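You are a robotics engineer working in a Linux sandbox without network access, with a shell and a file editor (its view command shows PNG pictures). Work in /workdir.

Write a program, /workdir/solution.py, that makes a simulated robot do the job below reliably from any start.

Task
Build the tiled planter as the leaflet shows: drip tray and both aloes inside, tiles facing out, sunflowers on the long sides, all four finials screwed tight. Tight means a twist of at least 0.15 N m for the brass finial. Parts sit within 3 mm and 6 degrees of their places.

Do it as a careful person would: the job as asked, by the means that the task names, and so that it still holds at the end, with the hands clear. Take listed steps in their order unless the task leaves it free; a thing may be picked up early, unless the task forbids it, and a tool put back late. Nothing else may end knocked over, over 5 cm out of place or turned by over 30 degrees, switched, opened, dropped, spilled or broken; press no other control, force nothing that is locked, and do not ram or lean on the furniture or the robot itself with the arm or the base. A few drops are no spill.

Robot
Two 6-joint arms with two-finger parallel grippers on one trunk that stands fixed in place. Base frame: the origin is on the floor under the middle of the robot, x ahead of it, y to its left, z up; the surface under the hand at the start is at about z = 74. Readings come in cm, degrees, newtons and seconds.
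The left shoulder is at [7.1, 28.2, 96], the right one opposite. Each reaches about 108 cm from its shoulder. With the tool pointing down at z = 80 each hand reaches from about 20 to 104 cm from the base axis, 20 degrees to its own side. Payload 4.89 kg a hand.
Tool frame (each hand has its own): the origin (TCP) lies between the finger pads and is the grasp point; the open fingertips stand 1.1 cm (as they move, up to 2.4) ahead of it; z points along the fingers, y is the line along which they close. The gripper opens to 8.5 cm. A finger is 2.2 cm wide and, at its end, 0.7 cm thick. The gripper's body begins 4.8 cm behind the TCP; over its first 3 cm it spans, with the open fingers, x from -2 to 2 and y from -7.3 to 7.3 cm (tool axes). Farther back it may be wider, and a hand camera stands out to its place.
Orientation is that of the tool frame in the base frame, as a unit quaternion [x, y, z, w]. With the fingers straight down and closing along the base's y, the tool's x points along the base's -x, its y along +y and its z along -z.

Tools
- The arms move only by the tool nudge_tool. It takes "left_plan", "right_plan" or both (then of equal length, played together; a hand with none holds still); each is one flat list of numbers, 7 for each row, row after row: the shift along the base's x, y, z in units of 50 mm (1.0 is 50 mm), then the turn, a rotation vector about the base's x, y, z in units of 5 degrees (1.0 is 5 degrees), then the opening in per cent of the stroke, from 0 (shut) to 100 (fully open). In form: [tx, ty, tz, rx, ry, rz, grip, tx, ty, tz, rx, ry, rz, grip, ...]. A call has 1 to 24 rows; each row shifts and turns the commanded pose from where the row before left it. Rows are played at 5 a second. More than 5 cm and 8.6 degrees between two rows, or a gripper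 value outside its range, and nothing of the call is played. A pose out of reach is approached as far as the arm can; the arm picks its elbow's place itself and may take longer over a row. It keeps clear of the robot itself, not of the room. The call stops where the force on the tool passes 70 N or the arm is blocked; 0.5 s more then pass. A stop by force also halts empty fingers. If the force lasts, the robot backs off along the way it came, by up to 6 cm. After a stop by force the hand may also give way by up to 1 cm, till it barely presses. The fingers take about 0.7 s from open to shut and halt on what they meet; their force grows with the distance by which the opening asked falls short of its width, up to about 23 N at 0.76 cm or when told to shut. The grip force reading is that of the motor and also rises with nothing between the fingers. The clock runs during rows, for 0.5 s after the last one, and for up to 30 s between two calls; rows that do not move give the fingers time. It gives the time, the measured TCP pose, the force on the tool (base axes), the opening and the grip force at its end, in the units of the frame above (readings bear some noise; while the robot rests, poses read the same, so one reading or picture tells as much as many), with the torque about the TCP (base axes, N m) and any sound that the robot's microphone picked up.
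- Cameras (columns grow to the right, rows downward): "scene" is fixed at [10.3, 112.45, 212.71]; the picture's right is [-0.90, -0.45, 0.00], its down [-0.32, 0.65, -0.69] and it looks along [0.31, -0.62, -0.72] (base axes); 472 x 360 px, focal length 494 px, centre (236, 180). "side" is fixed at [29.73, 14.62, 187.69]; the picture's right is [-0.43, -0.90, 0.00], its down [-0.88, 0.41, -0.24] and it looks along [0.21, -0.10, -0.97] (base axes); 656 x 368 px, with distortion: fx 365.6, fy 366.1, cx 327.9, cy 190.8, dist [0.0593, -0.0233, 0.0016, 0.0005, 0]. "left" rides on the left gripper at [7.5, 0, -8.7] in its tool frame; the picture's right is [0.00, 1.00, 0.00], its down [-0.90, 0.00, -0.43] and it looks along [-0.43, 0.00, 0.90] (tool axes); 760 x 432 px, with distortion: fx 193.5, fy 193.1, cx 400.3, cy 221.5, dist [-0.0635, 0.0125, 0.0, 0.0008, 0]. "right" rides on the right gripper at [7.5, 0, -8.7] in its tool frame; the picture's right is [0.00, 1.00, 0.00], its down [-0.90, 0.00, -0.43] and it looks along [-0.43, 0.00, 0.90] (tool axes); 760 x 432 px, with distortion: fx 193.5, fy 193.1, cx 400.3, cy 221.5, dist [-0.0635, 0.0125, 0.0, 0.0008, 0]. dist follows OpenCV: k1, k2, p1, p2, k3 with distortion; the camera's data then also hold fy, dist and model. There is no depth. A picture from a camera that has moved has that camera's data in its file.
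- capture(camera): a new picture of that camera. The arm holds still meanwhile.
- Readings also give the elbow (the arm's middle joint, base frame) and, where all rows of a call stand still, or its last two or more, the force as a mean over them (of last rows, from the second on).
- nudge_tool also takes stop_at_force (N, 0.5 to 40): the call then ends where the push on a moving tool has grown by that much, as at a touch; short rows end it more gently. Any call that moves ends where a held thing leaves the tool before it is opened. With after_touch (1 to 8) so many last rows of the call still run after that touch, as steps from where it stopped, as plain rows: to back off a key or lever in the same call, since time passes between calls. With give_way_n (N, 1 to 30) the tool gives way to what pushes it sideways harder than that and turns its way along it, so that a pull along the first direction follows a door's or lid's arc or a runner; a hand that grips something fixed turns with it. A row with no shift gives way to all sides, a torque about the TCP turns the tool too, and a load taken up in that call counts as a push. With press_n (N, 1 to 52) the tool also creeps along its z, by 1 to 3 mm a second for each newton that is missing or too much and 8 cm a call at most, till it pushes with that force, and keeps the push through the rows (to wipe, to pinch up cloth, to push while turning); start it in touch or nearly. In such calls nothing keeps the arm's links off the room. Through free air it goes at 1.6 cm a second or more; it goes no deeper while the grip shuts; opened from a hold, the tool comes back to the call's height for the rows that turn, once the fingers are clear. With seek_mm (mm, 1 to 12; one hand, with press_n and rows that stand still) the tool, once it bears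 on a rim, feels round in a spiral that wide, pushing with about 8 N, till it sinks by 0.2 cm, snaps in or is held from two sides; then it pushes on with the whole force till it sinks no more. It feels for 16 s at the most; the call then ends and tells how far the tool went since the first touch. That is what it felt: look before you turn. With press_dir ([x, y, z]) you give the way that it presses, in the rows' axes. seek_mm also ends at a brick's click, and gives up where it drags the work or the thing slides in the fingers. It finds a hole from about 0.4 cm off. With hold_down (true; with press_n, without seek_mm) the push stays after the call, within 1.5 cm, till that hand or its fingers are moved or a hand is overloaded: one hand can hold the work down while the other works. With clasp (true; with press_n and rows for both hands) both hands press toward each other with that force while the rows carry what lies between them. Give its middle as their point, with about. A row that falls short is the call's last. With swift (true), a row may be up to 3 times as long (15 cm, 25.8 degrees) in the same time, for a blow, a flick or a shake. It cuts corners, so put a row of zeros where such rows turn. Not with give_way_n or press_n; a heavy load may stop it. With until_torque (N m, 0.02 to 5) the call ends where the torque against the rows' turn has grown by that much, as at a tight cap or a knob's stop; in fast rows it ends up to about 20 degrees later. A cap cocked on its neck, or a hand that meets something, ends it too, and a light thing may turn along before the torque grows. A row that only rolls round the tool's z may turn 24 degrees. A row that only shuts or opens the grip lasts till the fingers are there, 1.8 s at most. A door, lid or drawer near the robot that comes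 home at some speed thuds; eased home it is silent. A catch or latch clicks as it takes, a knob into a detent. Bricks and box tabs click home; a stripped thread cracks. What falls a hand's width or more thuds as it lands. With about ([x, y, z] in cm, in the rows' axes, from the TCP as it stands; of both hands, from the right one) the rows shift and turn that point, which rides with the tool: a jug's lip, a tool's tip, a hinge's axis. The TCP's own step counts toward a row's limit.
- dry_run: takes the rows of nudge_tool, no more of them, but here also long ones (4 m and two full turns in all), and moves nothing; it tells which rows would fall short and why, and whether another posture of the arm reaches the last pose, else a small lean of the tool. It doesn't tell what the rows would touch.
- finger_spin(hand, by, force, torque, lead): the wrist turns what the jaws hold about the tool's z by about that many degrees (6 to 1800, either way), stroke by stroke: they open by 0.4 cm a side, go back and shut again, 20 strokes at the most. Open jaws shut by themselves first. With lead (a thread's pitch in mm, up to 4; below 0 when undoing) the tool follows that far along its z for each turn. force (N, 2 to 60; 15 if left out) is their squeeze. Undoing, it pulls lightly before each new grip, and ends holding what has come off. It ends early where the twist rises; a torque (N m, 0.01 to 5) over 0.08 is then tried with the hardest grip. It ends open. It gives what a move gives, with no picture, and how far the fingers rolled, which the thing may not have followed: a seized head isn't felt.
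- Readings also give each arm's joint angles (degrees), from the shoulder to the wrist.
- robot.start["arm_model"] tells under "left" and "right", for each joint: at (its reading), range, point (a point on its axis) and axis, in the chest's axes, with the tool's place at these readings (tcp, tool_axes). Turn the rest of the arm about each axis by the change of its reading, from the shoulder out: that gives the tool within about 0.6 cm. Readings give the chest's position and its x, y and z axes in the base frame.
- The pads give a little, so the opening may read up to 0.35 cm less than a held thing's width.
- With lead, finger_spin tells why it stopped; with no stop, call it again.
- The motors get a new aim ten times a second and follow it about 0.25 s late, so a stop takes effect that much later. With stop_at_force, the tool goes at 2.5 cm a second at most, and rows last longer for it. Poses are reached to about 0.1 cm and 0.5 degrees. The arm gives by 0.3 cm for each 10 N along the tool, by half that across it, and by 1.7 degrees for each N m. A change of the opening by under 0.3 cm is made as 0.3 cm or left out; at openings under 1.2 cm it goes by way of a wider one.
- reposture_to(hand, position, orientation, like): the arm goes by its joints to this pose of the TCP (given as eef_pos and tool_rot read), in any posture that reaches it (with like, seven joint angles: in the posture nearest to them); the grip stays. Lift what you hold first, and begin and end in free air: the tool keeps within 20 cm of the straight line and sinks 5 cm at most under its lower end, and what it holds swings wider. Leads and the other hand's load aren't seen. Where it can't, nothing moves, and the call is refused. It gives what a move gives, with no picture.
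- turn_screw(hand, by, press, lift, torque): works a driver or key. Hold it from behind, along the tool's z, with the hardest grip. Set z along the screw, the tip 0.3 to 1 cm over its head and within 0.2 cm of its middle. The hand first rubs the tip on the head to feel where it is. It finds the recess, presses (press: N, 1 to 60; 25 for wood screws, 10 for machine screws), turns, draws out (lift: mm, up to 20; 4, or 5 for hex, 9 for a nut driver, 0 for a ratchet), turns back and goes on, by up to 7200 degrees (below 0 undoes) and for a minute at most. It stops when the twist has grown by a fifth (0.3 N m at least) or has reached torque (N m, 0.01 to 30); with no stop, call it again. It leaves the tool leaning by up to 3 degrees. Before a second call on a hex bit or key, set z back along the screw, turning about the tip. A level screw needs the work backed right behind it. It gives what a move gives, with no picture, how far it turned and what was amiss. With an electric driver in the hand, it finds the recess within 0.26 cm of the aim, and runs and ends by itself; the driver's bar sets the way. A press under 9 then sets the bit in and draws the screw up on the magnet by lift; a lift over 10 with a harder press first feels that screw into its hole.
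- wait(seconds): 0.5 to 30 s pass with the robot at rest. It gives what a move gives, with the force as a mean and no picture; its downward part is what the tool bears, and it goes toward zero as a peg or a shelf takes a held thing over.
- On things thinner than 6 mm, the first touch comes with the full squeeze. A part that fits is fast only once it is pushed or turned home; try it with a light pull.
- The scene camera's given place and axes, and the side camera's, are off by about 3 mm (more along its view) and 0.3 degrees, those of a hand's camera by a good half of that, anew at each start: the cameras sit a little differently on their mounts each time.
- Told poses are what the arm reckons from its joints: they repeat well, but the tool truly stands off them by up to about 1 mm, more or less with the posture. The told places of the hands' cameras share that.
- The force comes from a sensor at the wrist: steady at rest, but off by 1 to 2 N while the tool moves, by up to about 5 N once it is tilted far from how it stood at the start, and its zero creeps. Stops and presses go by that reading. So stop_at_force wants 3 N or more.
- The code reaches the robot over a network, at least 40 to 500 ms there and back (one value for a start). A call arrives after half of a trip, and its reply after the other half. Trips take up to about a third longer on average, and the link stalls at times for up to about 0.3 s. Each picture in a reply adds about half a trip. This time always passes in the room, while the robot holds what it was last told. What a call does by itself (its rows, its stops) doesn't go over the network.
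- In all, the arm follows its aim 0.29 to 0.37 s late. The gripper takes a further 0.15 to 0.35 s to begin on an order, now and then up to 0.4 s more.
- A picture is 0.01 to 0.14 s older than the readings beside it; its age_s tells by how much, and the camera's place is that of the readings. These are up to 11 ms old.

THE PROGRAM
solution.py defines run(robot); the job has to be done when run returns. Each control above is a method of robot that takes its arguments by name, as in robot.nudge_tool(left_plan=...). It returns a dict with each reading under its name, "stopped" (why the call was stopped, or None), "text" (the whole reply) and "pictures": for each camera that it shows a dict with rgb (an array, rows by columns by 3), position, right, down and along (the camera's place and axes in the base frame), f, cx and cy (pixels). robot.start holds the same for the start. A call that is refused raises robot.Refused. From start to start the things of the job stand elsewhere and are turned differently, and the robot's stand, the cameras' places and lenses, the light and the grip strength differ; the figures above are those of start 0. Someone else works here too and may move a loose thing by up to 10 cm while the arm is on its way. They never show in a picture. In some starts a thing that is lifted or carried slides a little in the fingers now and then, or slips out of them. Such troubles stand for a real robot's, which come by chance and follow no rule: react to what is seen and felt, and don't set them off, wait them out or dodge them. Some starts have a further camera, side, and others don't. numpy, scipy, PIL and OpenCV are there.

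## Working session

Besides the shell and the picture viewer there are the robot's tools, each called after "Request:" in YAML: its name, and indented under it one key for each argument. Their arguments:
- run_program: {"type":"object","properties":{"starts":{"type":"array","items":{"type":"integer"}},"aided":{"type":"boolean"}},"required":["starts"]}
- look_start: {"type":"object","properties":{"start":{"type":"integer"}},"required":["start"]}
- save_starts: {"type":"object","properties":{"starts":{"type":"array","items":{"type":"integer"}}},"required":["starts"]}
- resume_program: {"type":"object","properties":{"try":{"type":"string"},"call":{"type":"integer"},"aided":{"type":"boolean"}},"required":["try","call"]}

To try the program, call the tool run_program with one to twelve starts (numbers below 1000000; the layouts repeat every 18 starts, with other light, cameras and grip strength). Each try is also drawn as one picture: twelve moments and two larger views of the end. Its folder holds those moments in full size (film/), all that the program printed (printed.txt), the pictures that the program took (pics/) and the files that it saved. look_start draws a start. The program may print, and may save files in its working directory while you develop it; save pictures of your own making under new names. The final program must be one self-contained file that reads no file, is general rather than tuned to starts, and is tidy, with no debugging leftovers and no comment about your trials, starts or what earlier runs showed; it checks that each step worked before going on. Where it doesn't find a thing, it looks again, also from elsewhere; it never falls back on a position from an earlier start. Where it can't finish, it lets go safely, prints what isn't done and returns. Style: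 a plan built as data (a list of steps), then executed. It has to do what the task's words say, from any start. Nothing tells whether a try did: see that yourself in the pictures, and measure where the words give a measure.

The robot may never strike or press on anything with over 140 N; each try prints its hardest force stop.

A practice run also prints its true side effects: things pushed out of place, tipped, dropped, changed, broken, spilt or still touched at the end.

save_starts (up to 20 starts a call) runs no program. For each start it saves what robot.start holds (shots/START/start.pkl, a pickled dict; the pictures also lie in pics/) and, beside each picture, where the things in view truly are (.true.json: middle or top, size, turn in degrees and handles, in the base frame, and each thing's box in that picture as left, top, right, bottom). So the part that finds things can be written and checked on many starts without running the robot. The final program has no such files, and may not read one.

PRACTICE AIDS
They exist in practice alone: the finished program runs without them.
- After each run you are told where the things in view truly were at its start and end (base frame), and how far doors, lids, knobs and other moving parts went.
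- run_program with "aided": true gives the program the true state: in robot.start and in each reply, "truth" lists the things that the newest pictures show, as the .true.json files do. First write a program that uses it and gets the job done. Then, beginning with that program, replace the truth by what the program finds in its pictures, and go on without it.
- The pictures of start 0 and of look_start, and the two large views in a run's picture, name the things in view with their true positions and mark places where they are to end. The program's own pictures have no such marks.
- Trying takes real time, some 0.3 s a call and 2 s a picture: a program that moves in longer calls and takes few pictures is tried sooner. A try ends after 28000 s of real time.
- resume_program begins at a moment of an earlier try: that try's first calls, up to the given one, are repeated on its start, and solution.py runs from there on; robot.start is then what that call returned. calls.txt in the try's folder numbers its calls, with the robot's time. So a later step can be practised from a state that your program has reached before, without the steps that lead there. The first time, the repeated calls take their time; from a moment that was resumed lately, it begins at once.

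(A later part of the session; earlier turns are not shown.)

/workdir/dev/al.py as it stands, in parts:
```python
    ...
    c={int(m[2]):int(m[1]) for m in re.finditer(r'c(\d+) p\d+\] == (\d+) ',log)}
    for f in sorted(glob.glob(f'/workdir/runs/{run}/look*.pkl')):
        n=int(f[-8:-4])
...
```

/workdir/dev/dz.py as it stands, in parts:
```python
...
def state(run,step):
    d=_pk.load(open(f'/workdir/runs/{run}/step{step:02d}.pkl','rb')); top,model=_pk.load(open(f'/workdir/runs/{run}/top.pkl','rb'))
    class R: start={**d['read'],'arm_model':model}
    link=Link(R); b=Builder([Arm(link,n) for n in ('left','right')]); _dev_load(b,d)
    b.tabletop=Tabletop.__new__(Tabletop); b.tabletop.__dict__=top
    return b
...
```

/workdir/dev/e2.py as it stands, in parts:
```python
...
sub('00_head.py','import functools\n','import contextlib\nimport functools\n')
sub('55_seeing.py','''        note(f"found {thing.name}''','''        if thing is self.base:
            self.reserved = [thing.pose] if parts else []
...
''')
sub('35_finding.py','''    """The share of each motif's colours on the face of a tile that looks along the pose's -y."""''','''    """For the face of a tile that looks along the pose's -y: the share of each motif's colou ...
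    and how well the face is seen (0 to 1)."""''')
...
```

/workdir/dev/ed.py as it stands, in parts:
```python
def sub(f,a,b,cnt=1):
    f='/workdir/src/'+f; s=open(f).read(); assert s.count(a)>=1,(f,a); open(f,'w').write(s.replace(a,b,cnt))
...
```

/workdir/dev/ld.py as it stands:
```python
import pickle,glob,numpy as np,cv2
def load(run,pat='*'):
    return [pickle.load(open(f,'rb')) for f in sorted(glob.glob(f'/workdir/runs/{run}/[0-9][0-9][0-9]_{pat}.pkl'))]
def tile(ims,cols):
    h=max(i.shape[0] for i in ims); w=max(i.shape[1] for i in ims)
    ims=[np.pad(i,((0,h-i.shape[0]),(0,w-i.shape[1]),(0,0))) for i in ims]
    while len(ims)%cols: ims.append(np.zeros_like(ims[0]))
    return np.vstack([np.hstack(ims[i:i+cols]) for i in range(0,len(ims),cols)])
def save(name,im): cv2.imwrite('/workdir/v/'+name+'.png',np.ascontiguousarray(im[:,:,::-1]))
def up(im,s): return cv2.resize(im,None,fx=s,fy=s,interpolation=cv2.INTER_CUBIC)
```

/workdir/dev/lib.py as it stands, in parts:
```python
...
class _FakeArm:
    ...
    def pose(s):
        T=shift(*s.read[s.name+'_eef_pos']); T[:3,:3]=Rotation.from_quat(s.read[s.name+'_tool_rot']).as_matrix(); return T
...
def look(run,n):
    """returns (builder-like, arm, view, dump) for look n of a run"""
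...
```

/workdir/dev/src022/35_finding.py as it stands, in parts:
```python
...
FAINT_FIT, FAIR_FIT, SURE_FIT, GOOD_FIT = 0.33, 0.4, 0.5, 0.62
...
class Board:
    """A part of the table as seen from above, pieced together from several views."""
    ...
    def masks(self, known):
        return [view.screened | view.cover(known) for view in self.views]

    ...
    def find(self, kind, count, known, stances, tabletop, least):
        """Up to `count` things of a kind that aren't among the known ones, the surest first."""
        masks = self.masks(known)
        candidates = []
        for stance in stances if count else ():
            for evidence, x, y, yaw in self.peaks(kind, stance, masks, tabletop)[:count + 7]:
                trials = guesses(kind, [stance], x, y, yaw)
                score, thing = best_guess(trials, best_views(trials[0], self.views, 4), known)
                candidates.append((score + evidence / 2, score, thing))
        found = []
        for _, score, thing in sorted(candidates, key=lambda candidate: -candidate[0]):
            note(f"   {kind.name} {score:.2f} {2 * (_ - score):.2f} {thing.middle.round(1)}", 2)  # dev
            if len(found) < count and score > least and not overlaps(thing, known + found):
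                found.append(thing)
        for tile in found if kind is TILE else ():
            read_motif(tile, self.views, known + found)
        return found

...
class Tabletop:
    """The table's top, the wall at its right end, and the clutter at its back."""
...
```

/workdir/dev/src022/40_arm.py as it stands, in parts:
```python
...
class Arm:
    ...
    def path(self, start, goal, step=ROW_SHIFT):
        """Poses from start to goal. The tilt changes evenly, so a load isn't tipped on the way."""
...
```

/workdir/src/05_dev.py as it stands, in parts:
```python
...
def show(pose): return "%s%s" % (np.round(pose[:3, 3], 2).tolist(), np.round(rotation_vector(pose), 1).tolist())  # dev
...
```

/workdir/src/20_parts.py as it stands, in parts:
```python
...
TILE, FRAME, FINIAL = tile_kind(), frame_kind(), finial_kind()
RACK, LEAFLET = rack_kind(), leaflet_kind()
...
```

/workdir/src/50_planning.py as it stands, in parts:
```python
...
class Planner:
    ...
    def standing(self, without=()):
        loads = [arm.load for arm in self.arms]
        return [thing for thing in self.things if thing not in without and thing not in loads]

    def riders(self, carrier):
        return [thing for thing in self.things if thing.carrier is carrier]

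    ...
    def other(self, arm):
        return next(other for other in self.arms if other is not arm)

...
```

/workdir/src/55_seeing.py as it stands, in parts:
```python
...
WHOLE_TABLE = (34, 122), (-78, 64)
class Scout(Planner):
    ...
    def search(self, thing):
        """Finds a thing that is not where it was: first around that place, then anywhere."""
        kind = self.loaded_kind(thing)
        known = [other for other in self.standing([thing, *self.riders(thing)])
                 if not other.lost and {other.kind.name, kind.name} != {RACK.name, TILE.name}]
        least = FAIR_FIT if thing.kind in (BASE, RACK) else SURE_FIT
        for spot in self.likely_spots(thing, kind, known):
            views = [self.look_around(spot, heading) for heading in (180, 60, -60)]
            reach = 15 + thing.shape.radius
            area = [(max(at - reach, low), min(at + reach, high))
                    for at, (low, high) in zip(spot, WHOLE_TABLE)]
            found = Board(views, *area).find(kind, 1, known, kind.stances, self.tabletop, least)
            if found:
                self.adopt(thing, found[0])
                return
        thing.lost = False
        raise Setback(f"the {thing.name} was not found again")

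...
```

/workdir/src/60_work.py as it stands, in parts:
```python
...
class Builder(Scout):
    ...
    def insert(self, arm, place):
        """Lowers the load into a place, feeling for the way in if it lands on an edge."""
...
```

```bash
cd /workdir/dev; python3 - <<'E'
from ed import *
sub('55_seeing.py','''        known = [other for other in self.standing([thing, *self.riders(thing)])
                 if not other.lost and {other.kind.name, kind.name} != {RACK.name, TILE.name}]
''','''        known = [other for other in self.standing([thing, *self.riders(thing)]) if not other.lost]
''')
sub('35_finding.py','''        masks = self.masks(known)
        candidates = []
''','''        masks = self.masks([thing for thing in known
                            if {thing.kind.name, kind.name} != {RACK.name, TILE.name}])
        candidates = []
''')
E
cd ..; cat src/05_dev.py; ls runs | tail -12; grep -n "found sunflower\|found daisy\|found tile" runs/0[12]*/log.txt | cut -c1-200 | head -20
```

```text
import pickle, resource, sys, time, traceback  # dev
_LEVEL, _T0, _STATE = [0], time.time(), {"calls": 0, "pics": 0}  # dev
def note(text, level=1):  # dev
    if level <= _LEVEL[0]: print(text)  # dev
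    _LOG.write("[%d c%d p%d] %s\n" % (time.time() - _T0, _STATE["calls"], _STATE["pics"], text)); _LOG.flush()  # dev
_LOG = open("log.txt", "w")  # dev
def show(pose): return "%s%s" % (np.round(pose[:3, 3], 2).tolist(), np.round(rotation_vector(pose), 1).tolist())  # dev
_CFG = {}  # dev
def _dev_truth(thing):  # dev
    os_ = [o for o in (_STATE.get("truth") or []) if isinstance(o, dict) and thing.kind.name in o["name"].split()[-1]]  # dev
    if not os_: return ""  # dev
    o = min(os_, key=lambda o: np.linalg.norm(np.array(o["centre"]) - thing.middle))  # dev
    return "TRUTH d%s yaw %.0f tilt %s/%.0f" % ((thing.middle - o["centre"]).round(2).tolist(), wrap(yaw_of(thing.pose) - o.get("yaw", 0), 90), o.get("tilt"), angle_between(thing.pose[:3, 2], UP))  # dev
def _dev_dump(b):  # dev
    idx = {id(t): i for i, t in enumerate(b.things)}; idx.update({id(a): a.name for a in b.arms})  # dev
    return {"things": [(t.kind.name, t.offset, idx.get(id(t.carrier)), t.motif, None if t.seat is None else [s is t.seat for s in SEATS].index(True), t.misplaced, t.lost) for t in b.things], "reserved": b.reserved, "read": {k: v for k, v in b.arms[0].link.readings.items() if k not in ("pictures", "text", "truth")},  # dev
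            "arms": [(a.aim, a.grip, a.mount, idx.get(id(a.load)), a.grasp and tuple(a.grasp)) for a in b.arms], "calls": _STATE["calls"], "truth": _STATE.get("truth")}  # dev
def _dev_load(b, d):  # dev
    kinds = {k.name: k for k in (BASE, TRAY, ALOE, POST, TILE, FRAME, FINIAL, RACK, LEAFLET)}  # dev
    b.things = [Thing(kinds[r[0]], r[1]) for r in d["things"]]; b.reserved = d["reserved"]  # dev
    for t, r in zip(b.things, d["things"]): t.carrier = None if r[2] is None else b.arms[r[2] == "right"] if isinstance(r[2], str) else b.things[r[2]]; t.motif = r[3]; t.seat = None if r[4] is None else SEATS[r[4]]; t.misplaced, t.lost = r[5:7]  # dev
    for a, r in zip(b.arms, d["arms"]): a.aim, a.grip, a.mount = r[:3]; a.load = None if r[3] is None else b.things[r[3]]; a.grasp = r[4] and Grasp(*r[4][:3], False)  # dev
def _dev_look(b, arm, view):  # dev
    for o in (_STATE.get("truth") or []) if b.tabletop and b.things else []:  # dev
        ds = [np.linalg.norm(t.middle - o["centre"]) for t in b.things if t.kind.name in o["name"].split()[-1]]  # dev
        if ds and min(ds) > 0.7 and (o["name"], *np.round(o["centre"])) not in _STATE.setdefault("told", set()): _STATE["told"].add((o["name"], *np.round(o["centre"]))); note(f"MISMATCH {o['name']} {o['centre']} yaw {o['yaw']} tilt {o['tilt']} by {min(ds):.1f}", 2)  # dev
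    pickle.dump({**_dev_dump(b), "cam": arm.name, "view": (view.told, view.focal, view.centre, view.lens)}, open("look%04d.pkl" % _STATE["calls"], "wb"))  # dev
def _dev_step(b, number, step):  # dev
    note(f"== {number} {step.name} t{b.arms[0].link.readings['time']} cpu {time.process_time():.0f} mem {resource.getrusage(0).ru_maxrss // 1024}", 2)  # dev
    if b.tabletop: pickle.dump(_dev_dump(b), open("step%02d.pkl" % number, "wb"))  # dev
    if number == 1 or (b.tabletop and _STATE.pop("resumed", 0)): pickle.dump((b.tabletop.__dict__, b.arms[0].link.robot.start.get("arm_model") or _STATE.get("model")), open("top.pkl", "wb"))  # dev
    return number < _CFG.get("until", 99)  # dev
def _dev_resume(b):  # dev
    if "resume" not in _CFG: return 0  # dev
    run_, n = _CFG["resume"]; d = pickle.load(open(f"/workdir/runs/{run_}/step{n:02d}.pkl", "rb")); _dev_load(b, d); _STATE["calls"] = d["calls"]; _STATE["resumed"] = 1  # dev
    b.tabletop = Tabletop.__new__(Tabletop); b.tabletop.__dict__, _STATE["model"] = pickle.load(open(f"/workdir/runs/{run_}/top.pkl", "rb"))  # dev
    return n  # dev
def _dev_drop(b, arm, way):  # dev
    thing = arm.load; counts = _CFG.get("drop", {})  # dev
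    if not thing or thing.kind.name not in counts or len(way) < 8 or not b.reserved or not b.pending or arm.grasp.rough: return  # dev
    counts[thing.kind.name] -= 1  # dev
    if counts[thing.kind.name]: return  # dev
    rng = np.random.default_rng(int(abs(arm.aim[0, 3]) * 1e6) % 9973); far = [k for k in range(2, len(way)) if b.gaps(Body(thing.shape, way[k] @ thing.offset), [b.base.pose])[0] > 5 and all(np.linalg.norm(way[k, :2, 3] - o.middle[:2]) > o.shape.radius * 0.6 + 4 for o in b.standing() if o.kind in (RACK, TILE, POST, ALOE, FRAME))]  # dev
    if not far: counts[thing.kind.name] = 1; return  # dev
    k = far[rng.integers(len(far))]; b.move(arm, arm.path(arm.aim, way[0], 2.0)[1:]); b.move(arm, way[:k + 1]); a = rng.uniform(0, 6.28)  # dev
    arm.glide(raised(about(arm.aim[:3, 3], turn(28 * np.cos(a), 28 * np.sin(a))) @ arm.aim, 2)); note(f"DROP {thing.name} {show(thing.pose)}")  # dev
    arm.set_grip(arm.opening + 1.5); arm.play([arm.aim] * 3); arm.glide(raised(arm.aim, 3)); arm.set_grip(0.0); b.check_grip(arm)  # dev
023_start87
023_start88
024_start89
024_start90
024_start91
024_start92
024_start93
024_start94
024_start95
024_start96
024_start97
024_start98
runs/016_start31/log.txt:670:[1084 c440 p84] found sunflower tile at [43.53, 19.71, 74.8][0.0, 0.0, 89.3] TRUTH d[-11.97, 6.21, 0.0] yaw -1 tilt 0/0
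runs/016_start32/log.txt:664:[1105 c425 p85] found sunflower tile at [60.25, 6.76, 74.8][0.0, 0.0, 88.4] TRUTH d[-0.05, 0.06, 0.0] yaw -1 tilt 0/0
runs/016_start32/log.txt:863:[1443 c561 p114] found daisy tile at [59.98, 6.61, 74.8][0.0, 0.0, 88.9] TRUTH d[-0.12, 0.11, 0.0] yaw -0 tilt 0/0
runs/016_start34/log.txt:701:[1171 c449 p92] found daisy tile at [50.79, 28.2, 74.8][0.0, 0.0, 81.6] TRUTH d[-0.11, 0.1, 0.0] yaw 1 tilt 0/0
runs/016_start37/log.txt:654:[1003 c414 p89] found daisy tile at [74.83, 18.37, 74.8][0.0, 0.0, -69.9] TRUTH d[-0.07, -0.03, 0.0] yaw 0 tilt 0/0
runs/016_start38/log.txt:632:[1001 c412 p83] found daisy tile at [89.83, 23.67, 74.8][0.0, 0.0, -89.4] TRUTH d[0.03, -0.03, 0.0] yaw -0 tilt 0/0
runs/016_start40/log.txt:465:[821 c280 p57] found sunflower tile at [66.17, 22.92, 74.8][0.0, 0.0, -88.0] TRUTH d[0.07, -0.08, 0.0] yaw -0 tilt 0/0
runs/016_start40/log.txt:527:[939 c316 p63] found sunflower tile at [86.13, 23.24, 74.8][0.0, 0.0, -87.7] TRUTH d[0.03, -0.06, 0.0] yaw 0 tilt 0/0
runs/016_start40/log.txt:621:[1173 c375 p73] found sunflower tile at [78.16, 22.78, 74.8][0.0, 0.0, -88.0] TRUTH d[-0.04, -0.12, 0.0] yaw 0 tilt 0/0
runs/016_start40/log.txt:680:[1289 c408 p79] found sunflower tile at [78.2, 22.1, 74.8][0.0, 0.0, 92.1] TRUTH d[0.0, -0.1, 0.0] yaw 0 tilt 0/0
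runs/016_start40/log.txt:741:[1422 c447 p86] found sunflower tile at [86.07, 23.04, 74.8][0.0, 0.0, -88.2] TRUTH d[-0.03, -0.06, 0.0] yaw -0 tilt 0/0
runs/016_start40/log.txt:945:[1857 c585 p114] found daisy tile at [86.13, 23.57, 74.8][0.0, 0.0, -87.8] TRUTH d[0.03, -0.13, 0.0] yaw 0 tilt 0/0
runs/016_start41/log.txt:664:[1044 c418 p90] found sunflower tile at [66.81, 9.36, 74.8][0.0, 0.0, 89.1] TRUTH d[-0.09, -0.04, 0.0] yaw 0 tilt 0/0
runs/016_start42/log.txt:526:[918 c326 p69] found sunflower tile at [65.52, 25.34, 74.8][0.0, 0.0, 90.9] TRUTH d[0.02, 0.14, 0.0] yaw -0 tilt 0/0
runs/017_start43/log.txt:1409:[2166 c907 p97] found sunflower tile at [73.46, 23.02, 74.8][0.0, 0.0, -89.9] TRUTH d[-0.14, 0.02, 0.0] yaw 0 tilt 0/0
runs/017_start44/log.txt:619:[1008 c368 p67] found sunflower tile at [61.98, 14.36, 74.8][0.0, 0.0, 89.0] TRUTH d[-0.22, 0.06, 0.0] yaw 0 tilt 5/0
runs/017_start45/log.txt:927:[1781 c579 p81] found sunflower tile at [75.83, 23.85, 74.8][0.0, 0.0, 112.1] TRUTH d[-0.07, 0.05, 0.0] yaw 0 tilt 0/0
runs/017_start46/log.txt:189:[421 c72 p25] found daisy tile at [71.42, 26.14, 74.8][0.0, 0.0, 103.0] TRUTH d[0.02, 0.14, 0.0] yaw 0 tilt 0/0
runs/017_start46/log.txt:218:[468 c85 p30] found daisy tile at [71.44, 26.1, 74.8][0.0, 0.0, -77.4] TRUTH d[0.04, 0.1, 0.0] yaw -0 tilt 0/0
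runs/017_start46/log.txt:313:[634 c141 p45] found sunflower tile at [67.54, 25.22, 74.8][0.0, 0.0, -77.1] TRUTH d[0.04, 0.02, 0.0] yaw -0 tilt 0/0
```

```bash
cd /workdir; cat dev/lib.py; grep -n "found sunflower\|found daisy\|found tile" runs/02*/log.txt | cut -c1-170 | head -40; du -sh runs; df -h /workdir | tail -1
```

```text
import sys,time,glob,json; sys.path.insert(0,'/workdir/dev')
from ld import *
for _f in sorted(glob.glob('/workdir/src/*.py')): exec(compile(open(_f).read(),_f,'exec'))
def tool(r,h=None):
    h=h or r['cam']; T=shift(*r['read'][h+'_eef_pos']); T[:3,:3]=Rotation.from_quat(r['read'][h+'_tool_rot']).as_matrix(); return T
def views(run,pat,mount=None):
    vs=[]
    for r in load(run,pat):
        v=View(r['pic'],mount,[Body(gripper(round(r['read'][r['cam']+'_opening'],1)),tool(r))]); v.cam=r["cam"]; v.rgb=r["pic"]["rgb"]; vs.append(v)
    return vs
def rname(i): return ('011_start%d' if i<9 else '012_start%d')%i
def truth(i):
    t={}
    for f in glob.glob(f'/workdir/shots/{i}/pics/*.true.json'):
        for o in json.load(open(f))['things']: t[(o['name'],tuple(o['centre']))]=o
    return list(t.values())
def draw(v,bodies,S=4,pad=15,others=(),crop=True):
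    tr=[Trace(b,v,2,[o for o in others if o is not b]) for b in bodies]; px=np.vstack([t.pixels for t in tr])
    if not len(px): return np.zeros((8,8,3),np.uint8)
    lo=np.maximum(px.min(0)-pad,0).astype(int); hi=(px.max(0)+pad).astype(int)
    if not crop: lo=np.array([0,0]); hi=np.array([760,432])
    im=up(v.rgb[lo[1]:hi[1],lo[0]:hi[0]],S)
    for p in px: cv2.circle(im,tuple(np.round(((p-lo+.5)*S-.5)*8).astype(int)),5,(0,255,255),-1,cv2.LINE_AA,3)
    return im
import pickle as _pk
from PIL import Image as _Im
class _FakeArm:
    def __init__(s,name,read,rec):
        s.name=name; s.read=read; s.aim,s.grip,s.mount=rec[:3]; s.load=None; s.grasp=None
    @property
    def pose(s):
        T=shift(*s.read[s.name+'_eef_pos']); T[:3,:3]=Rotation.from_quat(s.read[s.name+'_tool_rot']).as_matrix(); return T
    @property
    def opening(s): return float(np.clip(s.read[s.name+'_opening'],0,STROKE))
    @property
    def fingers(s): return Body(gripper(round(s.opening, 1)), s.pose)
def look(run,n):
    """returns (builder-like, arm, view, dump) for look n of a run"""
    d=_pk.load(open(f'/workdir/runs/{run}/look{n:04d}.pkl','rb'))
    fs=sorted(glob.glob(f'/workdir/runs/{run}/pics/*_{d["cam"]}.png'))
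    told,focal,centre,lens=d['view']
    best=None
    for f in fs:
        j=json.load(open(f[:-4]+'.json')); e=np.linalg.norm(np.array(j['position'])-told[:3,3])+1e-4*abs(int(f.split('/')[-1].split('_')[0])-n)
        if best is None or e<best[0]: best=(e,f)
    rgb=np.array(_Im.open(best[1]).convert('RGB'))
    arms=[_FakeArm(nm,d['read'],r) for nm,r in zip(('left','right'),d['arms'])]
    b=Builder(arms); _dev_load(b,d)
    arm=arms[d['cam']=='right']
    pic={'rgb':rgb,'right':told[:3,0],'down':told[:3,1],'along':told[:3,2],'position':told[:3,3],'f':focal[0],'fy':focal[1],'cx':centre[0]+.5,'cy':centre[1]+.5,'dist':lens}
    o=arms[d["cam"]!="right"]; v=View(pic,arm.mount,[arm.fingers,o.fingers,Body(HOUSING,o.pose)]); v.file=best[1]; v.rgb=rgb
    _STATE['truth']=d.get('truth')
    return b,arm,v,d
runs/020_start57/log.txt:524:[810 c343 p68] found sunflower tile at [88.5, 23.11, 74.8][0.0, 0.0, -82.2] TRUTH d[-0.1, -0.09, 0.0] yaw -0 tilt 0/0
runs/020_start59/log.txt:713:[1116 c472 p98] found daisy tile at [70.92, 11.63, 74.8][-0.0, -0.0, -92.3] TRUTH d[0.02, -0.07, 0.0] yaw -0 tilt 0/0
runs/020_start62/log.txt:488:[757 c315 p65] found sunflower tile at [82.54, 14.44, 74.8][-0.0, -0.0, -91.7] TRUTH d[0.04, 0.14, 0.0] yaw -1 tilt 0/0
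runs/022_start67/log.txt:741:[1164 c507 p109] found daisy tile at [71.43, 13.54, 74.8][-0.0, -0.0, -90.4] TRUTH d[-0.07, 0.14, 0.0] yaw -0 tilt 0/0
runs/024_start89/log.txt:991:[1458 c786 p255] found sunflower tile at [70.24, 22.31, 74.34][-89.9, 4.7, -4.7] TRUTH d[1.44, 0.29, -4.26] yaw 1 tilt 0/90
runs/024_start89/log.txt:1071:[1549 c838 p266] found sunflower tile at [64.87, 22.9, 74.34][-89.9, 5.0, -5.0] TRUTH d[0.09, 0.37, -4.26] yaw 1 tilt 0/90
runs/024_start89/log.txt:1101:[1572 c850 p271] found sunflower tile at [68.54, 25.56, 74.34][-72.4, -64.2, 64.2] TRUTH d[-0.43, -0.29, -4.26] yaw 0 tilt 0/90
runs/024_start89/log.txt:1127:[1592 c859 p275] found sunflower tile at [77.11, 25.35, 74.34][-72.5, -64.0, 64.0] TRUTH d[-3.76, 0.92, -4.26] yaw -0 tilt 0/90
runs/024_start89/log.txt:1207:[1657 c899 p293] found sunflower tile at [72.95, 25.91, 74.34][-72.3, -64.3, 64.3] TRUTH d[3.97, 0.05, -4.26] yaw 0 tilt 0/90
runs/024_start89/log.txt:1245:[1692 c914 p300] found sunflower tile at [81.03, 24.28, 74.34][-72.2, -64.5, 64.5] TRUTH d[0.16, -0.19, -4.26] yaw 1 tilt 0/90
runs/024_start89/log.txt:1268:[1706 c921 p303] found sunflower tile at [75.39, 24.81, 74.34][-72.2, -64.5, 64.5] TRUTH d[-5.48, 0.33, -4.26] yaw 1 tilt 0/90
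runs/024_start89/log.txt:1291:[1720 c928 p306] found sunflower tile at [80.85, 24.29, 74.34][-72.3, -64.4, 64.4] TRUTH d[-0.02, -0.18, -4.26] yaw 0 tilt 0/90
runs/024_start89/log.txt:1314:[1735 c935 p309] found sunflower tile at [80.58, 24.93, 74.34][-72.3, -64.4, 64.4] TRUTH d[-0.3, 0.46, -4.26] yaw 0 tilt 0/90
runs/024_start89/log.txt:1337:[1750 c942 p312] found sunflower tile at [81.33, 24.84, 74.34][-72.4, -64.1, 64.1] TRUTH d[0.45, 0.4, -4.26] yaw 0 tilt 0/90
runs/024_start89/log.txt:1360:[1764 c949 p315] found sunflower tile at [68.55, 26.03, 74.34][-72.5, -64.1, 64.1] TRUTH d[-0.42, 0.2, -4.26] yaw -0 tilt 0/90
runs/024_start89/log.txt:1419:[1820 c978 p325] found sunflower tile at [77.13, 20.77, 74.34][-89.9, 4.3, -4.3] TRUTH d[0.29, -0.25, -4.26] yaw 0 tilt 0/90
runs/024_start89/log.txt:1442:[1834 c985 p328] found sunflower tile at [76.5, 21.46, 74.34][-89.9, 4.3, -4.3] TRUTH d[-0.34, 0.44, -4.26] yaw 1 tilt 0/90
runs/024_start95/log.txt:1031:[1340 c681 p187] found sunflower tile at [72.12, 6.23, 74.34][-90.0, 0.0, -0.0] TRUTH d[1.23, 0.23, -4.26] yaw 1 tilt 0/90
runs/024_start95/log.txt:1134:[1440 c745 p209] found sunflower tile at [72.02, 5.57, 74.34][-90.0, 0.3, -0.3] TRUTH d[1.15, -0.43, -4.26] yaw 1 tilt 0/90
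runs/024_start95/log.txt:1150:[1452 c752 p212] found sunflower tile at [70.97, 6.22, 74.34][-90.0, 0.9, -0.9] TRUTH d[0.15, 0.22, -4.26] yaw -0 tilt 0/90
runs/024_start95/log.txt:1169:[1465 c759 p215] found sunflower tile at [71.06, 6.22, 74.34][-90.0, 0.8, -0.8] TRUTH d[0.23, 0.22, -4.26] yaw 0 tilt 0/90
runs/024_start95/log.txt:1191:[1478 c766 p218] found sunflower tile at [71.04, 6.18, 74.34][-90.0, 0.7, -0.7] TRUTH d[0.2, 0.18, -4.26] yaw 0 tilt 0/90
runs/024_start95/log.txt:1209:[1490 c773 p221] found sunflower tile at [70.42, 6.24, 74.34][-90.0, -0.1, 0.1] TRUTH d[-0.49, 0.24, -4.26] yaw 1 tilt 0/90
runs/024_start95/log.txt:1229:[1504 c780 p224] found sunflower tile at [70.42, 6.2, 74.34][-90.0, 0.4, -0.4] TRUTH d[-0.44, 0.2, -4.26] yaw 0 tilt 0/90
runs/024_start95/log.txt:1249:[1517 c787 p227] found sunflower tile at [70.46, 6.22, 74.34][-90.0, 0.0, -0.0] TRUTH d[-0.44, 0.22, -4.26] yaw 1 tilt 0/90
runs/024_start95/log.txt:1269:[1530 c794 p230] found sunflower tile at [71.11, 6.22, 74.34][-90.0, 0.4, -0.4] TRUTH d[0.25, 0.22, -4.26] yaw 0 tilt 0/90
runs/024_start95/log.txt:1287:[1543 c801 p233] found sunflower tile at [71.05, 6.24, 74.34][-90.0, 0.7, -0.7] TRUTH d[0.21, 0.24, -4.26] yaw 0 tilt 0/90
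runs/024_start97/log.txt:669:[937 c447 p97] found sunflower tile at [69.52, 19.62, 74.34][-90.0, -1.0, 1.0] TRUTH d[-0.26, 0.42, -4.26] yaw 0 tilt 0/90
runs/024_start97/log.txt:743:[1019 c494 p109] found sunflower tile at [48.51, 22.12, 74.8][0.0, 0.0, 90.0] TRUTH d[-11.79, 8.82, 3.0] yaw -34 tilt 110/0
runs/024_start97/log.txt:833:[1100 c545 p132] found tile at [82.2, 19.99, 74.34][-90.0, -0.9, 0.9] TRUTH d[0.42, 0.48, -4.26] yaw 0 tilt 0/90
runs/024_start97/log.txt:855:[1113 c552 p135] found tile at [81.53, 19.92, 74.34][-90.0, -1.3, 1.3] TRUTH d[-0.28, 0.42, -4.26] yaw 1 tilt 0/90
runs/024_start97/log.txt:886:[1145 c571 p142] found tile at [82.26, 20.0, 74.34][-90.0, -1.0, 1.0] TRUTH d[0.47, 0.5, -4.26] yaw 0 tilt 0/90
runs/024_start97/log.txt:919:[1176 c590 p149] found tile at [82.2, 19.98, 74.34][-90.0, -0.9, 0.9] TRUTH d[0.42, 0.48, -4.26] yaw 0 tilt 0/90
runs/024_start97/log.txt:952:[1210 c609 p156] found tile at [82.22, 19.96, 74.34][-90.0, -0.9, 0.9] TRUTH d[0.45, 0.46, -4.26] yaw 0 tilt 0/90
runs/024_start97/log.txt:983:[1242 c628 p163] found tile at [82.21, 19.96, 74.34][-90.0, -0.9, 0.9] TRUTH d[0.44, 0.46, -4.26] yaw 0 tilt 0/90
runs/024_start97/log.txt:1016:[1275 c647 p170] found tile at [69.46, 19.62, 74.34][-90.0, -1.4, 1.4] TRUTH d[-0.35, 0.42, -4.26] yaw 1 tilt 0/90
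runs/024_start97/log.txt:1051:[1308 c666 p177] found tile at [82.29, 19.33, 74.34][-90.0, -0.9, 0.9] TRUTH d[0.52, -0.17, -4.26] yaw 0 tilt 0/90
runs/024_start97/log.txt:1085:[1338 c685 p184] found tile at [81.49, 19.96, 74.34][-90.0, -1.1, 1.1] TRUTH d[-0.3, 0.46, -4.26] yaw 0 tilt 0/90
runs/024_start97/log.txt:1118:[1369 c704 p191] found tile at [81.53, 19.96, 74.34][-90.0, -1.1, 1.1] TRUTH d[-0.27, 0.46, -4.26] yaw 0 tilt 0/90
runs/024_start98/log.txt:732:[994 c494 p117] found sunflower tile at [82.38, 14.07, 74.8][-0.0, -0.0, -91.2] TRUTH d[-0.12, 0.07, 0.0] yaw -0 tilt 0/0
6.8G	runs
/dev/vda        252G  8.3G   73G  11% /
```

```bash
cd /workdir; export OMP_NUM_THREADS=1 OPENBLAS_NUM_THREADS=1; cat > dev/rs.py <<'E'
import sys; sys.path.insert(0,'/workdir/dev')
import os; os.chdir('/tmp')
from lib import *
import lib
def replay(run,c):
    ns=[int(f[-8:-4]) for f in sorted(glob.glob(f'/workdir/runs/{run}/look*.pkl'))]; ns=[n for n in ns if n<=c][-3:]
    L=[look(run,n) for n in ns]; b=L[-1][0]; views=[l[2] for l in L]
    b.tabletop=Tabletop.__new__(Tabletop); b.tabletop.__dict__,_=pickle.load(open(f'/workdir/runs/{run}/top.pkl','rb'))
    thing=[t for t in b.things if t.lost][0]
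    spot=np.mean([l[1].pose[:3,3] for l in L],0); reach=15+thing.shape.radius
    area=[(max(at-reach,low),min(at+reach,high)) for at,(low,high) in zip(spot,WHOLE_TABLE)]
    known=[o for o in b.standing([thing]) if not o.lost]
    f=Board(views,*area).find(thing.kind,1,known,thing.kind.stances,b.tabletop,SURE_FIT)
    print(run,c,thing.name,[show(x.pose) for x in f])
for run,c in [('020_start57',343),('020_start59',472),('020_start62',315),('022_start67',507),('024_start98',494),('024_start89',786),('024_start89',850),('024_start95',681),('024_start95',752),('024_start97',447),('024_start97',494),('024_start97',545)]:
    try: replay(run,c)
    except Exception as e: print(run,c,'ERR',repr(e))
E
python3 dev/rs.py; sed -n 728,746p runs/024_start97/log.txt | cut -c1-160
```

```text
020_start57 343 sunflower tile ['[88.5, 23.12, 74.8][0.0, 0.0, -82.1]']
020_start59 472 daisy tile ['[70.93, 11.63, 74.8][-0.0, -0.0, -92.1]']
020_start62 315 sunflower tile ['[82.55, 14.44, 74.8][-0.0, -0.0, -91.8]']
022_start67 507 daisy tile ['[71.44, 13.55, 74.8][-0.0, -0.0, -90.4]']
024_start98 494 sunflower tile ['[82.39, 14.07, 74.8][-0.0, -0.0, -91.2]']
024_start89 786 sunflower tile []
024_start89 850 sunflower tile []
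024_start95 681 sunflower tile ['[67.68, 3.34, 74.34][-75.4, -58.7, 58.7]']
024_start95 752 sunflower tile ['[67.32, 3.44, 74.34][-74.2, -61.0, 61.0]']
024_start97 447 sunflower tile ['[48.47, 9.08, 74.8][0.0, 0.0, 89.7]']
024_start97 494 sunflower tile ['[48.51, 22.12, 74.8][0.0, 0.0, 90.0]']
024_start97 545 tile []
[1019 c494 p109]    tile 0.55 0.45 [69.5 23.5 74.3]
[1019 c494 p109]    tile 0.56 0.43 [82.2 23.1 74.3]
[1019 c494 p109]    tile 0.42 0.44 [60.  12.9 74.3]
[1019 c494 p109]    tile 0.50 0.24 [77.2 23.  74.3]
[1019 c494 p109]    tile 0.31 0.62 [48.6 37.7 78.6]
[1019 c494 p109]    tile 0.27 0.60 [48.9 31.8 78.6]
[1019 c494 p109]    tile 0.40 0.21 [80.3 15.2 74.3]
[1019 c494 p109]    tile 0.16 0.58 [49.6 39.8 78.6]
[1019 c494 p109]    tile 0.20 0.48 [51.4 26.9 78.6]
[1019 c494 p109]    tile 0.32 0.18 [72.7 15.1 74.3]
[1019 c494 p109]    tile 0.14 0.53 [61.9 13.8 78.6]
[1019 c494 p109]    tile 0.31 0.17 [72.4 31.3 74.3]
[1019 c494 p109]    tile 0.28 0.17 [62.2 22.3 74.3]
[1019 c494 p109]    tile 0.08 0.57 [51.9 42.8 78.6]
[1019 c494 p109]    motif [[0.01, 0.02], [0.0, 0.0]]
[1019 c494 p109] found sunflower tile at [48.51, 22.12, 74.8][0.0, 0.0, 90.0] TRUTH d[-11.79, 8.82, 3.0] yaw -34 tilt 110/0
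[1022 c495 p109]     left nudge [] t1098.5 [59.37, 23.93, 92.22][53.9, 171.5, 0.0] o8.48 F[-0.1, -0.2, 0.1] M[0.03, -0.04, -0.01]   
[1024 c496 p109]     left nudge [] t1102.9 [51.87, 24.16, 88.01][173.7, 46.6, 0.0] o8.48 F[0.4, 0.2, -0.2] M[-0.03, 0.04, 0.0]   
[1025 c497 p110]    motif [[0.0, 0.08], [0.0, 0.0]]
```

```bash
cd /workdir; export OMP_NUM_THREADS=1 OPENBLAS_NUM_THREADS=1; python3 - <<'E'
import glob,re
for f in sorted(glob.glob('runs/01[6-9]*/log.txt')+glob.glob('runs/02*/log.txt')):
    L=open(f).read().split('\n')
    for i,l in enumerate(L):
        m=re.search(r'c(\d+) p\d+\] found (.*) at (\[.*?\])(\[.*?\]) ?(.*)',l)
        if m and not ('tile' in m[2] and '74.34' in m[3] and ('024_start89' in f or '024_start97' in f)):
            kind=m[2].split()[-1]
            c=[x for x in L[max(0,i-60):i] if ' c%s '%m[1] in x and re.search(r'\]    %s \d'%kind,x)]
            print(f.split('/')[1][:11].replace('_start','_'),m[2],[re.search(r'%s (\S+ \S+)'%kind,x)[1] for x in c[:2]],m[5][6:40])
E
grep -n "tile 0" /tmp/log.txt | awk '{print $5,$6,$7,$8,$9,$10}' | awk '$1>0.49' | head -40
```

```text
016_31 sunflower tile ['0.43 0.55', '0.37 0.60'] d[-11.97, 6.21, 0.0] yaw -1 tilt 0
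016_32 base ['0.71 0.38', '0.22 0.18'] d[-0.07, 0.09, 0.05] yaw 0 tilt 0/
016_32 tray ['0.60 0.89', '0.10 0.34'] d[0.06, 0.08, 0.0] yaw -0 tilt 0/0
016_32 aloe ['0.71 0.55', '0.33 0.61'] d[-0.12, 0.07, 0.04] yaw -1 tilt 8
016_32 post ['0.76 0.70', '0.23 0.54'] d[-0.12, 0.03, 0.0] yaw -0 tilt 0/
016_32 sunflower tile ['0.78 0.33', '0.17 0.49'] d[-0.05, 0.06, 0.0] yaw -1 tilt 0/
016_32 daisy tile ['0.71 0.35', '0.18 0.49'] d[-0.12, 0.11, 0.0] yaw -0 tilt 0/
016_32 finial ['0.68 0.81', '0.71 0.76'] 
016_32 finial ['0.69 0.81', '0.70 0.74'] 
016_33 post ['0.67 0.55', '0.71 0.45'] d[-0.16, 0.06, 0.0] yaw -0 tilt 0/
016_34 post ['0.71 0.63', '0.27 0.38'] d[-0.05, 0.1, 0.0] yaw 0 tilt 0/0
016_34 post ['0.70 0.62', '0.34 0.34'] d[-0.03, 0.12, 0.0] yaw 1 tilt 0/0
016_34 daisy tile ['0.83 0.37', '0.08 0.62'] d[-0.11, 0.1, 0.0] yaw 1 tilt 0/0
016_34 finial ['0.72 0.81', '0.60 0.91'] 
016_35 tray ['0.53 0.91', '0.15 0.28'] d[0.2, 0.06, 0.0] yaw 1 tilt 0/0
016_35 frame ['0.76 0.50', '0.49 0.27'] 
016_35 finial ['0.77 0.62', '0.54 0.70'] 
016_37 finial ['0.57 0.83', '0.60 0.71'] 
016_37 daisy tile ['0.71 0.37', '0.44 0.62'] d[-0.07, -0.03, 0.0] yaw 0 tilt 0/
016_37 frame ['0.67 0.50', '0.43 0.35'] 
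016_37 frame ['0.68 0.52', '0.42 0.30'] 
016_38 daisy tile ['0.84 0.55', '0.39 0.16'] d[0.03, -0.03, 0.0] yaw -0 tilt 0/
016_38 finial ['0.69 0.66', '0.56 0.73'] 
016_39 post ['0.66 0.70', '0.26 0.51'] d[0.16, 0.16, 0.0] yaw 1 tilt 0/0
016_39 finial ['0.71 0.63', '0.55 0.71'] 
016_39 finial ['0.70 0.70', '0.54 0.78'] 
016_39 finial ['0.64 0.45', '0.63 0.41'] 
016_40 sunflower tile ['0.75 0.32', '0.09 0.60'] d[0.07, -0.08, 0.0] yaw -0 tilt 0/
016_40 sunflower tile ['0.75 0.36', '0.51 0.34'] d[0.03, -0.06, 0.0] yaw 0 tilt 0/0
016_40 sunflower tile ['0.75 0.24', '0.10 0.64'] d[-0.04, -0.12, 0.0] yaw 0 tilt 0/
016_40 sunflower tile ['0.72 0.23', '0.11 0.63'] d[0.0, -0.1, 0.0] yaw 0 tilt 0/0
016_40 sunflower tile ['0.74 0.39', '0.27 0.26'] d[-0.03, -0.06, 0.0] yaw -0 tilt 0
016_40 daisy tile ['0.81 0.44', '0.47 0.13'] d[0.03, -0.13, 0.0] yaw 0 tilt 0/0
016_40 finial ['0.57 0.77', '0.58 0.63'] 
016_41 finial ['0.70 0.54', '0.59 0.64'] 
016_41 finial ['0.69 0.74', '0.70 0.69'] 
016_41 tray ['0.60 0.93', '0.10 0.27'] d[0.18, -0.09, 0.0] yaw 0 tilt 0/0
016_41 post ['0.65 0.66', '0.38 0.34'] d[0.07, -0.11, 0.0] yaw 0 tilt 0/0
016_41 post ['0.64 0.63', '0.39 0.34'] d[0.09, -0.1, 0.0] yaw 0 tilt 0/0
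016_41 sunflower tile ['0.69 0.31', '0.23 0.70'] d[-0.09, -0.04, 0.0] yaw 0 tilt 0/
016_41 finial ['0.66 0.72', '0.70 0.64'] 
016_41 finial ['0.66 0.73', '0.69 0.65'] 
016_42 finial ['0.67 0.92', '0.64 0.86'] 
016_42 sunflower tile ['0.80 0.36', '0.33 0.66'] d[0.02, 0.14, 0.0] yaw -0 tilt 0/0
016_42 finial ['0.56 0.92', '0.66 0.80'] 
016_42 finial ['0.63 0.92', '0.67 0.82'] 
016_42 finial ['0.67 0.80', '0.52 0.81'] 
017_43 sunflower tile ['0.55 0.63', '0.50 0.28'] d[-0.14, 0.02, 0.0] yaw 0 tilt 0/0
017_44 post ['0.75 0.66', '0.24 0.33'] d[0.15, -0.02, 0.0] yaw 1 tilt 0/0
017_44 sunflower tile ['0.61 0.88', '0.55 0.20'] d[-0.22, 0.06, 0.0] yaw 0 tilt 5/0
017_45 sunflower tile ['0.66 0.71', '0.44 0.17'] d[-0.07, 0.05, 0.0] yaw 0 tilt 0/0
017_46 daisy tile ['0.78 0.76', '0.72 0.78'] d[0.02, 0.14, 0.0] yaw 0 tilt 0/0
017_46 daisy tile ['0.72 0.77', '0.66 0.75'] d[0.04, 0.1, 0.0] yaw -0 tilt 0/0
017_46 base ['0.68 0.23', '0.29 0.12'] d[0.02, 0.08, 0.05] yaw 0 tilt 0/0
017_46 sunflower tile ['0.80 0.82', '0.70 0.50'] d[0.04, 0.02, 0.0] yaw -0 tilt 0/0
017_48 tray ['0.58 0.94', '0.10 0.21'] d[0.17, 0.02, 0.0] yaw -0 tilt 0/0
017_52 sunflower tile ['0.62 0.91', '0.51 0.24'] d[-0.01, -0.01, 0.0] yaw 0 tilt 0/
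020_57 sunflower tile ['0.71 0.86', '0.51 0.35'] d[-0.1, -0.09, 0.0] yaw -0 tilt 0/
020_57 finial ['0.66 0.86', '0.63 0.92'] 
020_58 base ['0.68 0.29', '0.22 0.19'] d[0.13, -0.01, 0.05] yaw 0 tilt 0/
020_58 finial ['0.71 0.84', '0.56 0.77'] 
020_59 base ['0.67 0.35', '0.39 0.14'] d[0.09, -0.03, 0.05] yaw 0 tilt 0/
020_59 post ['0.67 0.66', '0.41 0.55'] d[0.07, -0.08, 0.0] yaw -0 tilt 0/
020_59 post ['0.69 0.72', '0.22 0.43'] d[0.06, -0.09, 0.0] yaw -1 tilt 0/
020_59 daisy tile ['0.74 0.66', '0.56 0.44'] d[0.02, -0.07, 0.0] yaw -0 tilt 0/
020_59 finial ['0.64 0.53', '0.54 0.57'] 
020_60 finial ['0.77 0.56', '0.64 0.64'] 
020_61 finial ['0.66 0.71', '0.61 0.77'] 
020_62 sunflower tile ['0.74 0.65', '0.60 0.40'] d[0.04, 0.14, 0.0] yaw -1 tilt 0/0
020_62 frame ['0.71 0.53', '0.43 0.28'] 
020_66 tray ['0.57 0.93', '0.17 0.20'] d[0.1, 0.17, 0.0] yaw -0 tilt 0/0
020_66 finial ['0.71 0.52', '0.62 0.53'] 
021_56 finial ['0.69 0.90', '0.63 0.94'] 
021_59 post ['0.70 0.70', '0.32 0.61'] d[0.06, -0.1, -0.02] yaw 0 tilt 90
021_61 finial ['0.67 0.84', '0.63 0.82'] 
021_61 tray ['0.62 0.94', '0.11 0.17'] d[0.0, 0.13, 0.0] yaw -0 tilt 0/0
022_67 daisy tile ['0.65 0.72', '0.59 0.39'] d[-0.07, 0.14, 0.0] yaw -0 tilt 0/
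022_70 finial ['0.62 0.79', '0.41 0.68'] 
022_71 tray ['0.57 0.89', '0.10 0.16'] d[0.22, -0.04, 0.0] yaw 0 tilt 0/0
022_73 post ['0.67 0.67', '0.32 0.26'] d[-0.0, -0.18, 0.0] yaw 0 tilt 0/0
022_78 finial ['0.65 0.71', '0.59 0.78'] 
022_78 finial ['0.68 0.87', '0.60 0.89'] 
022_78 finial ['0.66 0.63', '0.56 0.68'] 
022_78 finial ['0.64 0.55', '0.54 0.59'] 
022_78 finial ['0.63 0.55', '0.53 0.63'] 
022_78 finial ['0.66 0.58', '0.54 0.67'] 
022_78 finial ['0.64 0.55', '0.53 0.60'] 
022_78 finial ['0.61 0.55', '0.52 0.59'] 
022_78 finial ['0.62 0.56', '0.52 0.65'] 
022_78 finial ['0.65 0.54', '0.51 0.62'] 
023_67 tray ['0.64 0.92', '0.11 0.28'] d[-0.11, 0.02, 0.0] yaw -1 tilt 0/
023_67 aloe ['0.80 0.36', '0.29 0.26'] d[-0.21, -0.04, 0.02] yaw -1 tilt 
023_67 finial ['0.70 0.91', '0.68 0.93'] 
023_80 finial ['0.73 0.89', '0.62 0.94'] 
023_81 finial ['0.69 0.67', '0.63 0.70'] 
023_81 finial ['0.68 0.63', '0.61 0.74'] 
023_82 frame ['0.73 0.54', '0.48 0.32'] 
023_82 finial ['0.64 0.82', '0.57 0.86'] 
023_82 finial ['0.68 0.75', '0.56 0.82'] 
023_83 tray ['0.58 0.94', '0.18 0.18'] d[0.16, 0.09, 0.0] yaw 0 tilt 0/0
023_84 tray ['0.60 0.93', '0.12 0.27'] d[0.3, -0.03, 0.0] yaw 0 tilt 0/0
023_84 aloe ['0.82 0.77', '0.29 0.71'] d[0.21, -0.05, 0.14] yaw 29 tilt 8
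023_84 aloe ['0.74 0.74', '0.27 0.68'] d[0.2, -0.06, 0.14] yaw 29 tilt 83
023_84 aloe ['0.74 0.74', '0.27 0.68'] d[0.19, -0.05, 0.14] yaw 29 tilt 8
023_84 aloe ['0.74 0.74', '0.27 0.68'] d[0.18, -0.05, 0.14] yaw 29 tilt 8
023_84 aloe ['0.74 0.74', '0.27 0.68'] d[0.19, -0.04, 0.14] yaw 29 tilt 8
023_84 aloe ['0.74 0.74', '0.28 0.68'] d[0.21, -0.04, 0.14] yaw 30 tilt 8
023_84 aloe ['0.74 0.74', '0.27 0.68'] d[0.19, -0.05, 0.14] yaw 29 tilt 8
023_84 aloe ['0.73 0.74', '0.28 0.68'] d[0.19, -0.05, 0.14] yaw 29 tilt 8
023_84 aloe ['0.73 0.74', '0.27 0.68'] d[0.18, -0.05, 0.14] yaw 29 tilt 8
023_87 post ['0.73 0.68', '0.23 0.35'] d[0.07, 0.15, 0.0] yaw -0 tilt 0/0
024_89 post ['0.80 0.73', '0.28 0.56'] d[-0.1, 0.08, -0.02] yaw 1 tilt 90
024_90 aloe ['0.72 0.31', '0.27 0.24'] d[-0.17, -0.17, 0.02] yaw 16 tilt 
024_90 post ['0.69 0.74', '0.34 0.57'] d[-0.1, -0.05, -0.02] yaw 0 tilt 9
024_91 aloe ['0.78 0.32', '0.29 0.26'] d[0.02, 0.11, 0.02] yaw 20 tilt 0/
024_91 post ['0.75 0.81', '0.33 0.65'] d[0.14, 0.05, -0.02] yaw 9 tilt 90
024_92 aloe ['0.78 0.75', '0.31 0.69'] d[0.07, 0.06, 0.14] yaw 0 tilt 83/
024_92 post ['0.72 0.76', '0.32 0.69'] d[0.06, -0.06, -0.02] yaw 0 tilt 9
024_93 aloe ['0.80 0.35', '0.33 0.27'] d[0.09, 0.07, 0.02] yaw -8 tilt 0/
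024_93 aloe ['0.80 0.74', '0.26 0.67'] d[0.05, 0.05, 0.14] yaw -3 tilt 83
024_93 aloe ['0.76 0.72', '0.28 0.68'] d[0.05, 0.05, 0.14] yaw -3 tilt 83
024_93 aloe ['0.76 0.72', '0.29 0.68'] d[0.06, 0.03, 0.14] yaw -3 tilt 83
024_93 aloe ['0.76 0.72', '0.29 0.68'] d[0.09, 0.06, 0.14] yaw -3 tilt 83
024_93 aloe ['0.74 0.72', '0.31 0.68'] d[0.05, 0.04, 0.14] yaw -3 tilt 83
024_93 aloe ['0.75 0.72', '0.28 0.68'] d[0.06, 0.06, 0.14] yaw -3 tilt 83
024_93 aloe ['0.76 0.72', '0.29 0.68'] d[0.05, 0.05, 0.14] yaw -3 tilt 83
024_93 aloe ['0.75 0.72', '0.29 0.68'] d[0.07, 0.04, 0.14] yaw -3 tilt 83
024_93 aloe ['0.77 0.72', '0.30 0.69'] d[0.05, 0.05, 0.14] yaw -3 tilt 83
024_93 post ['0.73 0.74', '0.38 0.60'] d[0.04, 0.11, -0.02] yaw 2 tilt 90
024_94 aloe ['0.78 0.69', '0.22 0.72'] d[0.03, 0.07, 0.04] yaw 4 tilt 83/
024_94 post ['0.68 0.83', '0.40 0.68'] d[0.35, 0.34, -0.42] yaw 0 tilt 90
024_95 finial ['0.64 0.78', '0.60 0.85'] 
024_95 aloe ['0.81 0.78', '0.22 0.69'] d[-0.01, -0.17, 0.14] yaw -28 tilt
024_95 post ['0.69 0.63', '0.32 0.52'] d[-0.28, -0.09, -0.02] yaw -0 tilt
024_95 sunflower tile ['0.48 0.48', '0.51 0.18'] d[1.23, 0.23, -4.26] yaw 1 tilt 0/
024_95 sunflower tile ['0.54 0.41', '0.53 0.41'] d[1.15, -0.43, -4.26] yaw 1 tilt 0
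024_95 sunflower tile ['0.63 0.42', '0.44 0.41'] d[0.15, 0.22, -4.26] yaw -0 tilt 0
024_95 sunflower tile ['0.60 0.43', '0.49 0.41'] d[0.23, 0.22, -4.26] yaw 0 tilt 0/
024_95 sunflower tile ['0.59 0.43', '0.46 0.43'] d[0.2, 0.18, -4.26] yaw 0 tilt 0/9
024_95 sunflower tile ['0.54 0.44', '0.45 0.43'] d[-0.49, 0.24, -4.26] yaw 1 tilt 0
024_95 sunflower tile ['0.51 0.41', '0.49 0.41'] d[-0.44, 0.2, -4.26] yaw 0 tilt 0/
024_95 sunflower tile ['0.52 0.41', '0.51 0.40'] d[-0.44, 0.22, -4.26] yaw 1 tilt 0
024_95 sunflower tile ['0.58 0.40', '0.49 0.40'] d[0.25, 0.22, -4.26] yaw 0 tilt 0/
024_95 sunflower tile ['0.58 0.44', '0.47 0.43'] d[0.21, 0.24, -4.26] yaw 0 tilt 0/
024_96 aloe ['0.76 0.73', '0.25 0.69'] d[-0.15, 0.07, 0.14] yaw -1 tilt 8
024_96 post ['0.72 0.74', '0.36 0.65'] d[-0.09, 0.1, -0.02] yaw -0 tilt 9
024_97 aloe ['0.73 0.72', '0.25 0.68'] d[-0.01, 0.21, 0.14] yaw 4 tilt 83
024_97 post ['0.51 0.26', '0.37 0.40'] d[1.39, -0.38, -0.02] yaw -8 tilt 
024_97 sunflower tile ['0.56 0.59', '0.57 0.50'] d[-11.79, 8.82, 3.0] yaw -34 tilt 
024_98 aloe ['0.75 0.75', '0.30 0.69'] d[-0.11, 0.03, 0.14] yaw 29 tilt 8
024_98 post ['0.75 0.59', '0.35 0.55'] d[-0.1, 0.06, -0.02] yaw -5 tilt 9
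024_98 sunflower tile ['0.76 0.64', '0.61 0.40'] d[-0.12, 0.07, 0.0] yaw -0 tilt 0/
0.76 0.85 [88.5 23.1 78.6] 
0.77 0.65 [70.9 11.6 78.6] 
0.78 0.66 [82.5 14.4 78.6] 
0.67 0.74 [71.4 13.5 78.6] 
0.50 0.17 [61.2 6.3 74.3] 
0.81 0.65 [82.4 14.1 78.6] 
0.58 0.28 [70.7 26.1 74.3] 
0.58 0.24 [77. 25.3 74.3] 
0.59 0.20 [62.9 27.1 74.3] 
0.57 0.47 [64. 4.3 74.3] 
0.53 0.40 [63.6 4.2 74.3] 
0.53 0.35 [48.5 9.1 78.6] 
0.53 0.35 [48.5 9.1 78.6] 
0.52 0.25 [77.8 23.6 74.3] 
0.56 0.59 [48.5 22.1 78.6] 
0.52 0.51 [48.5 18.8 78.6] 
```

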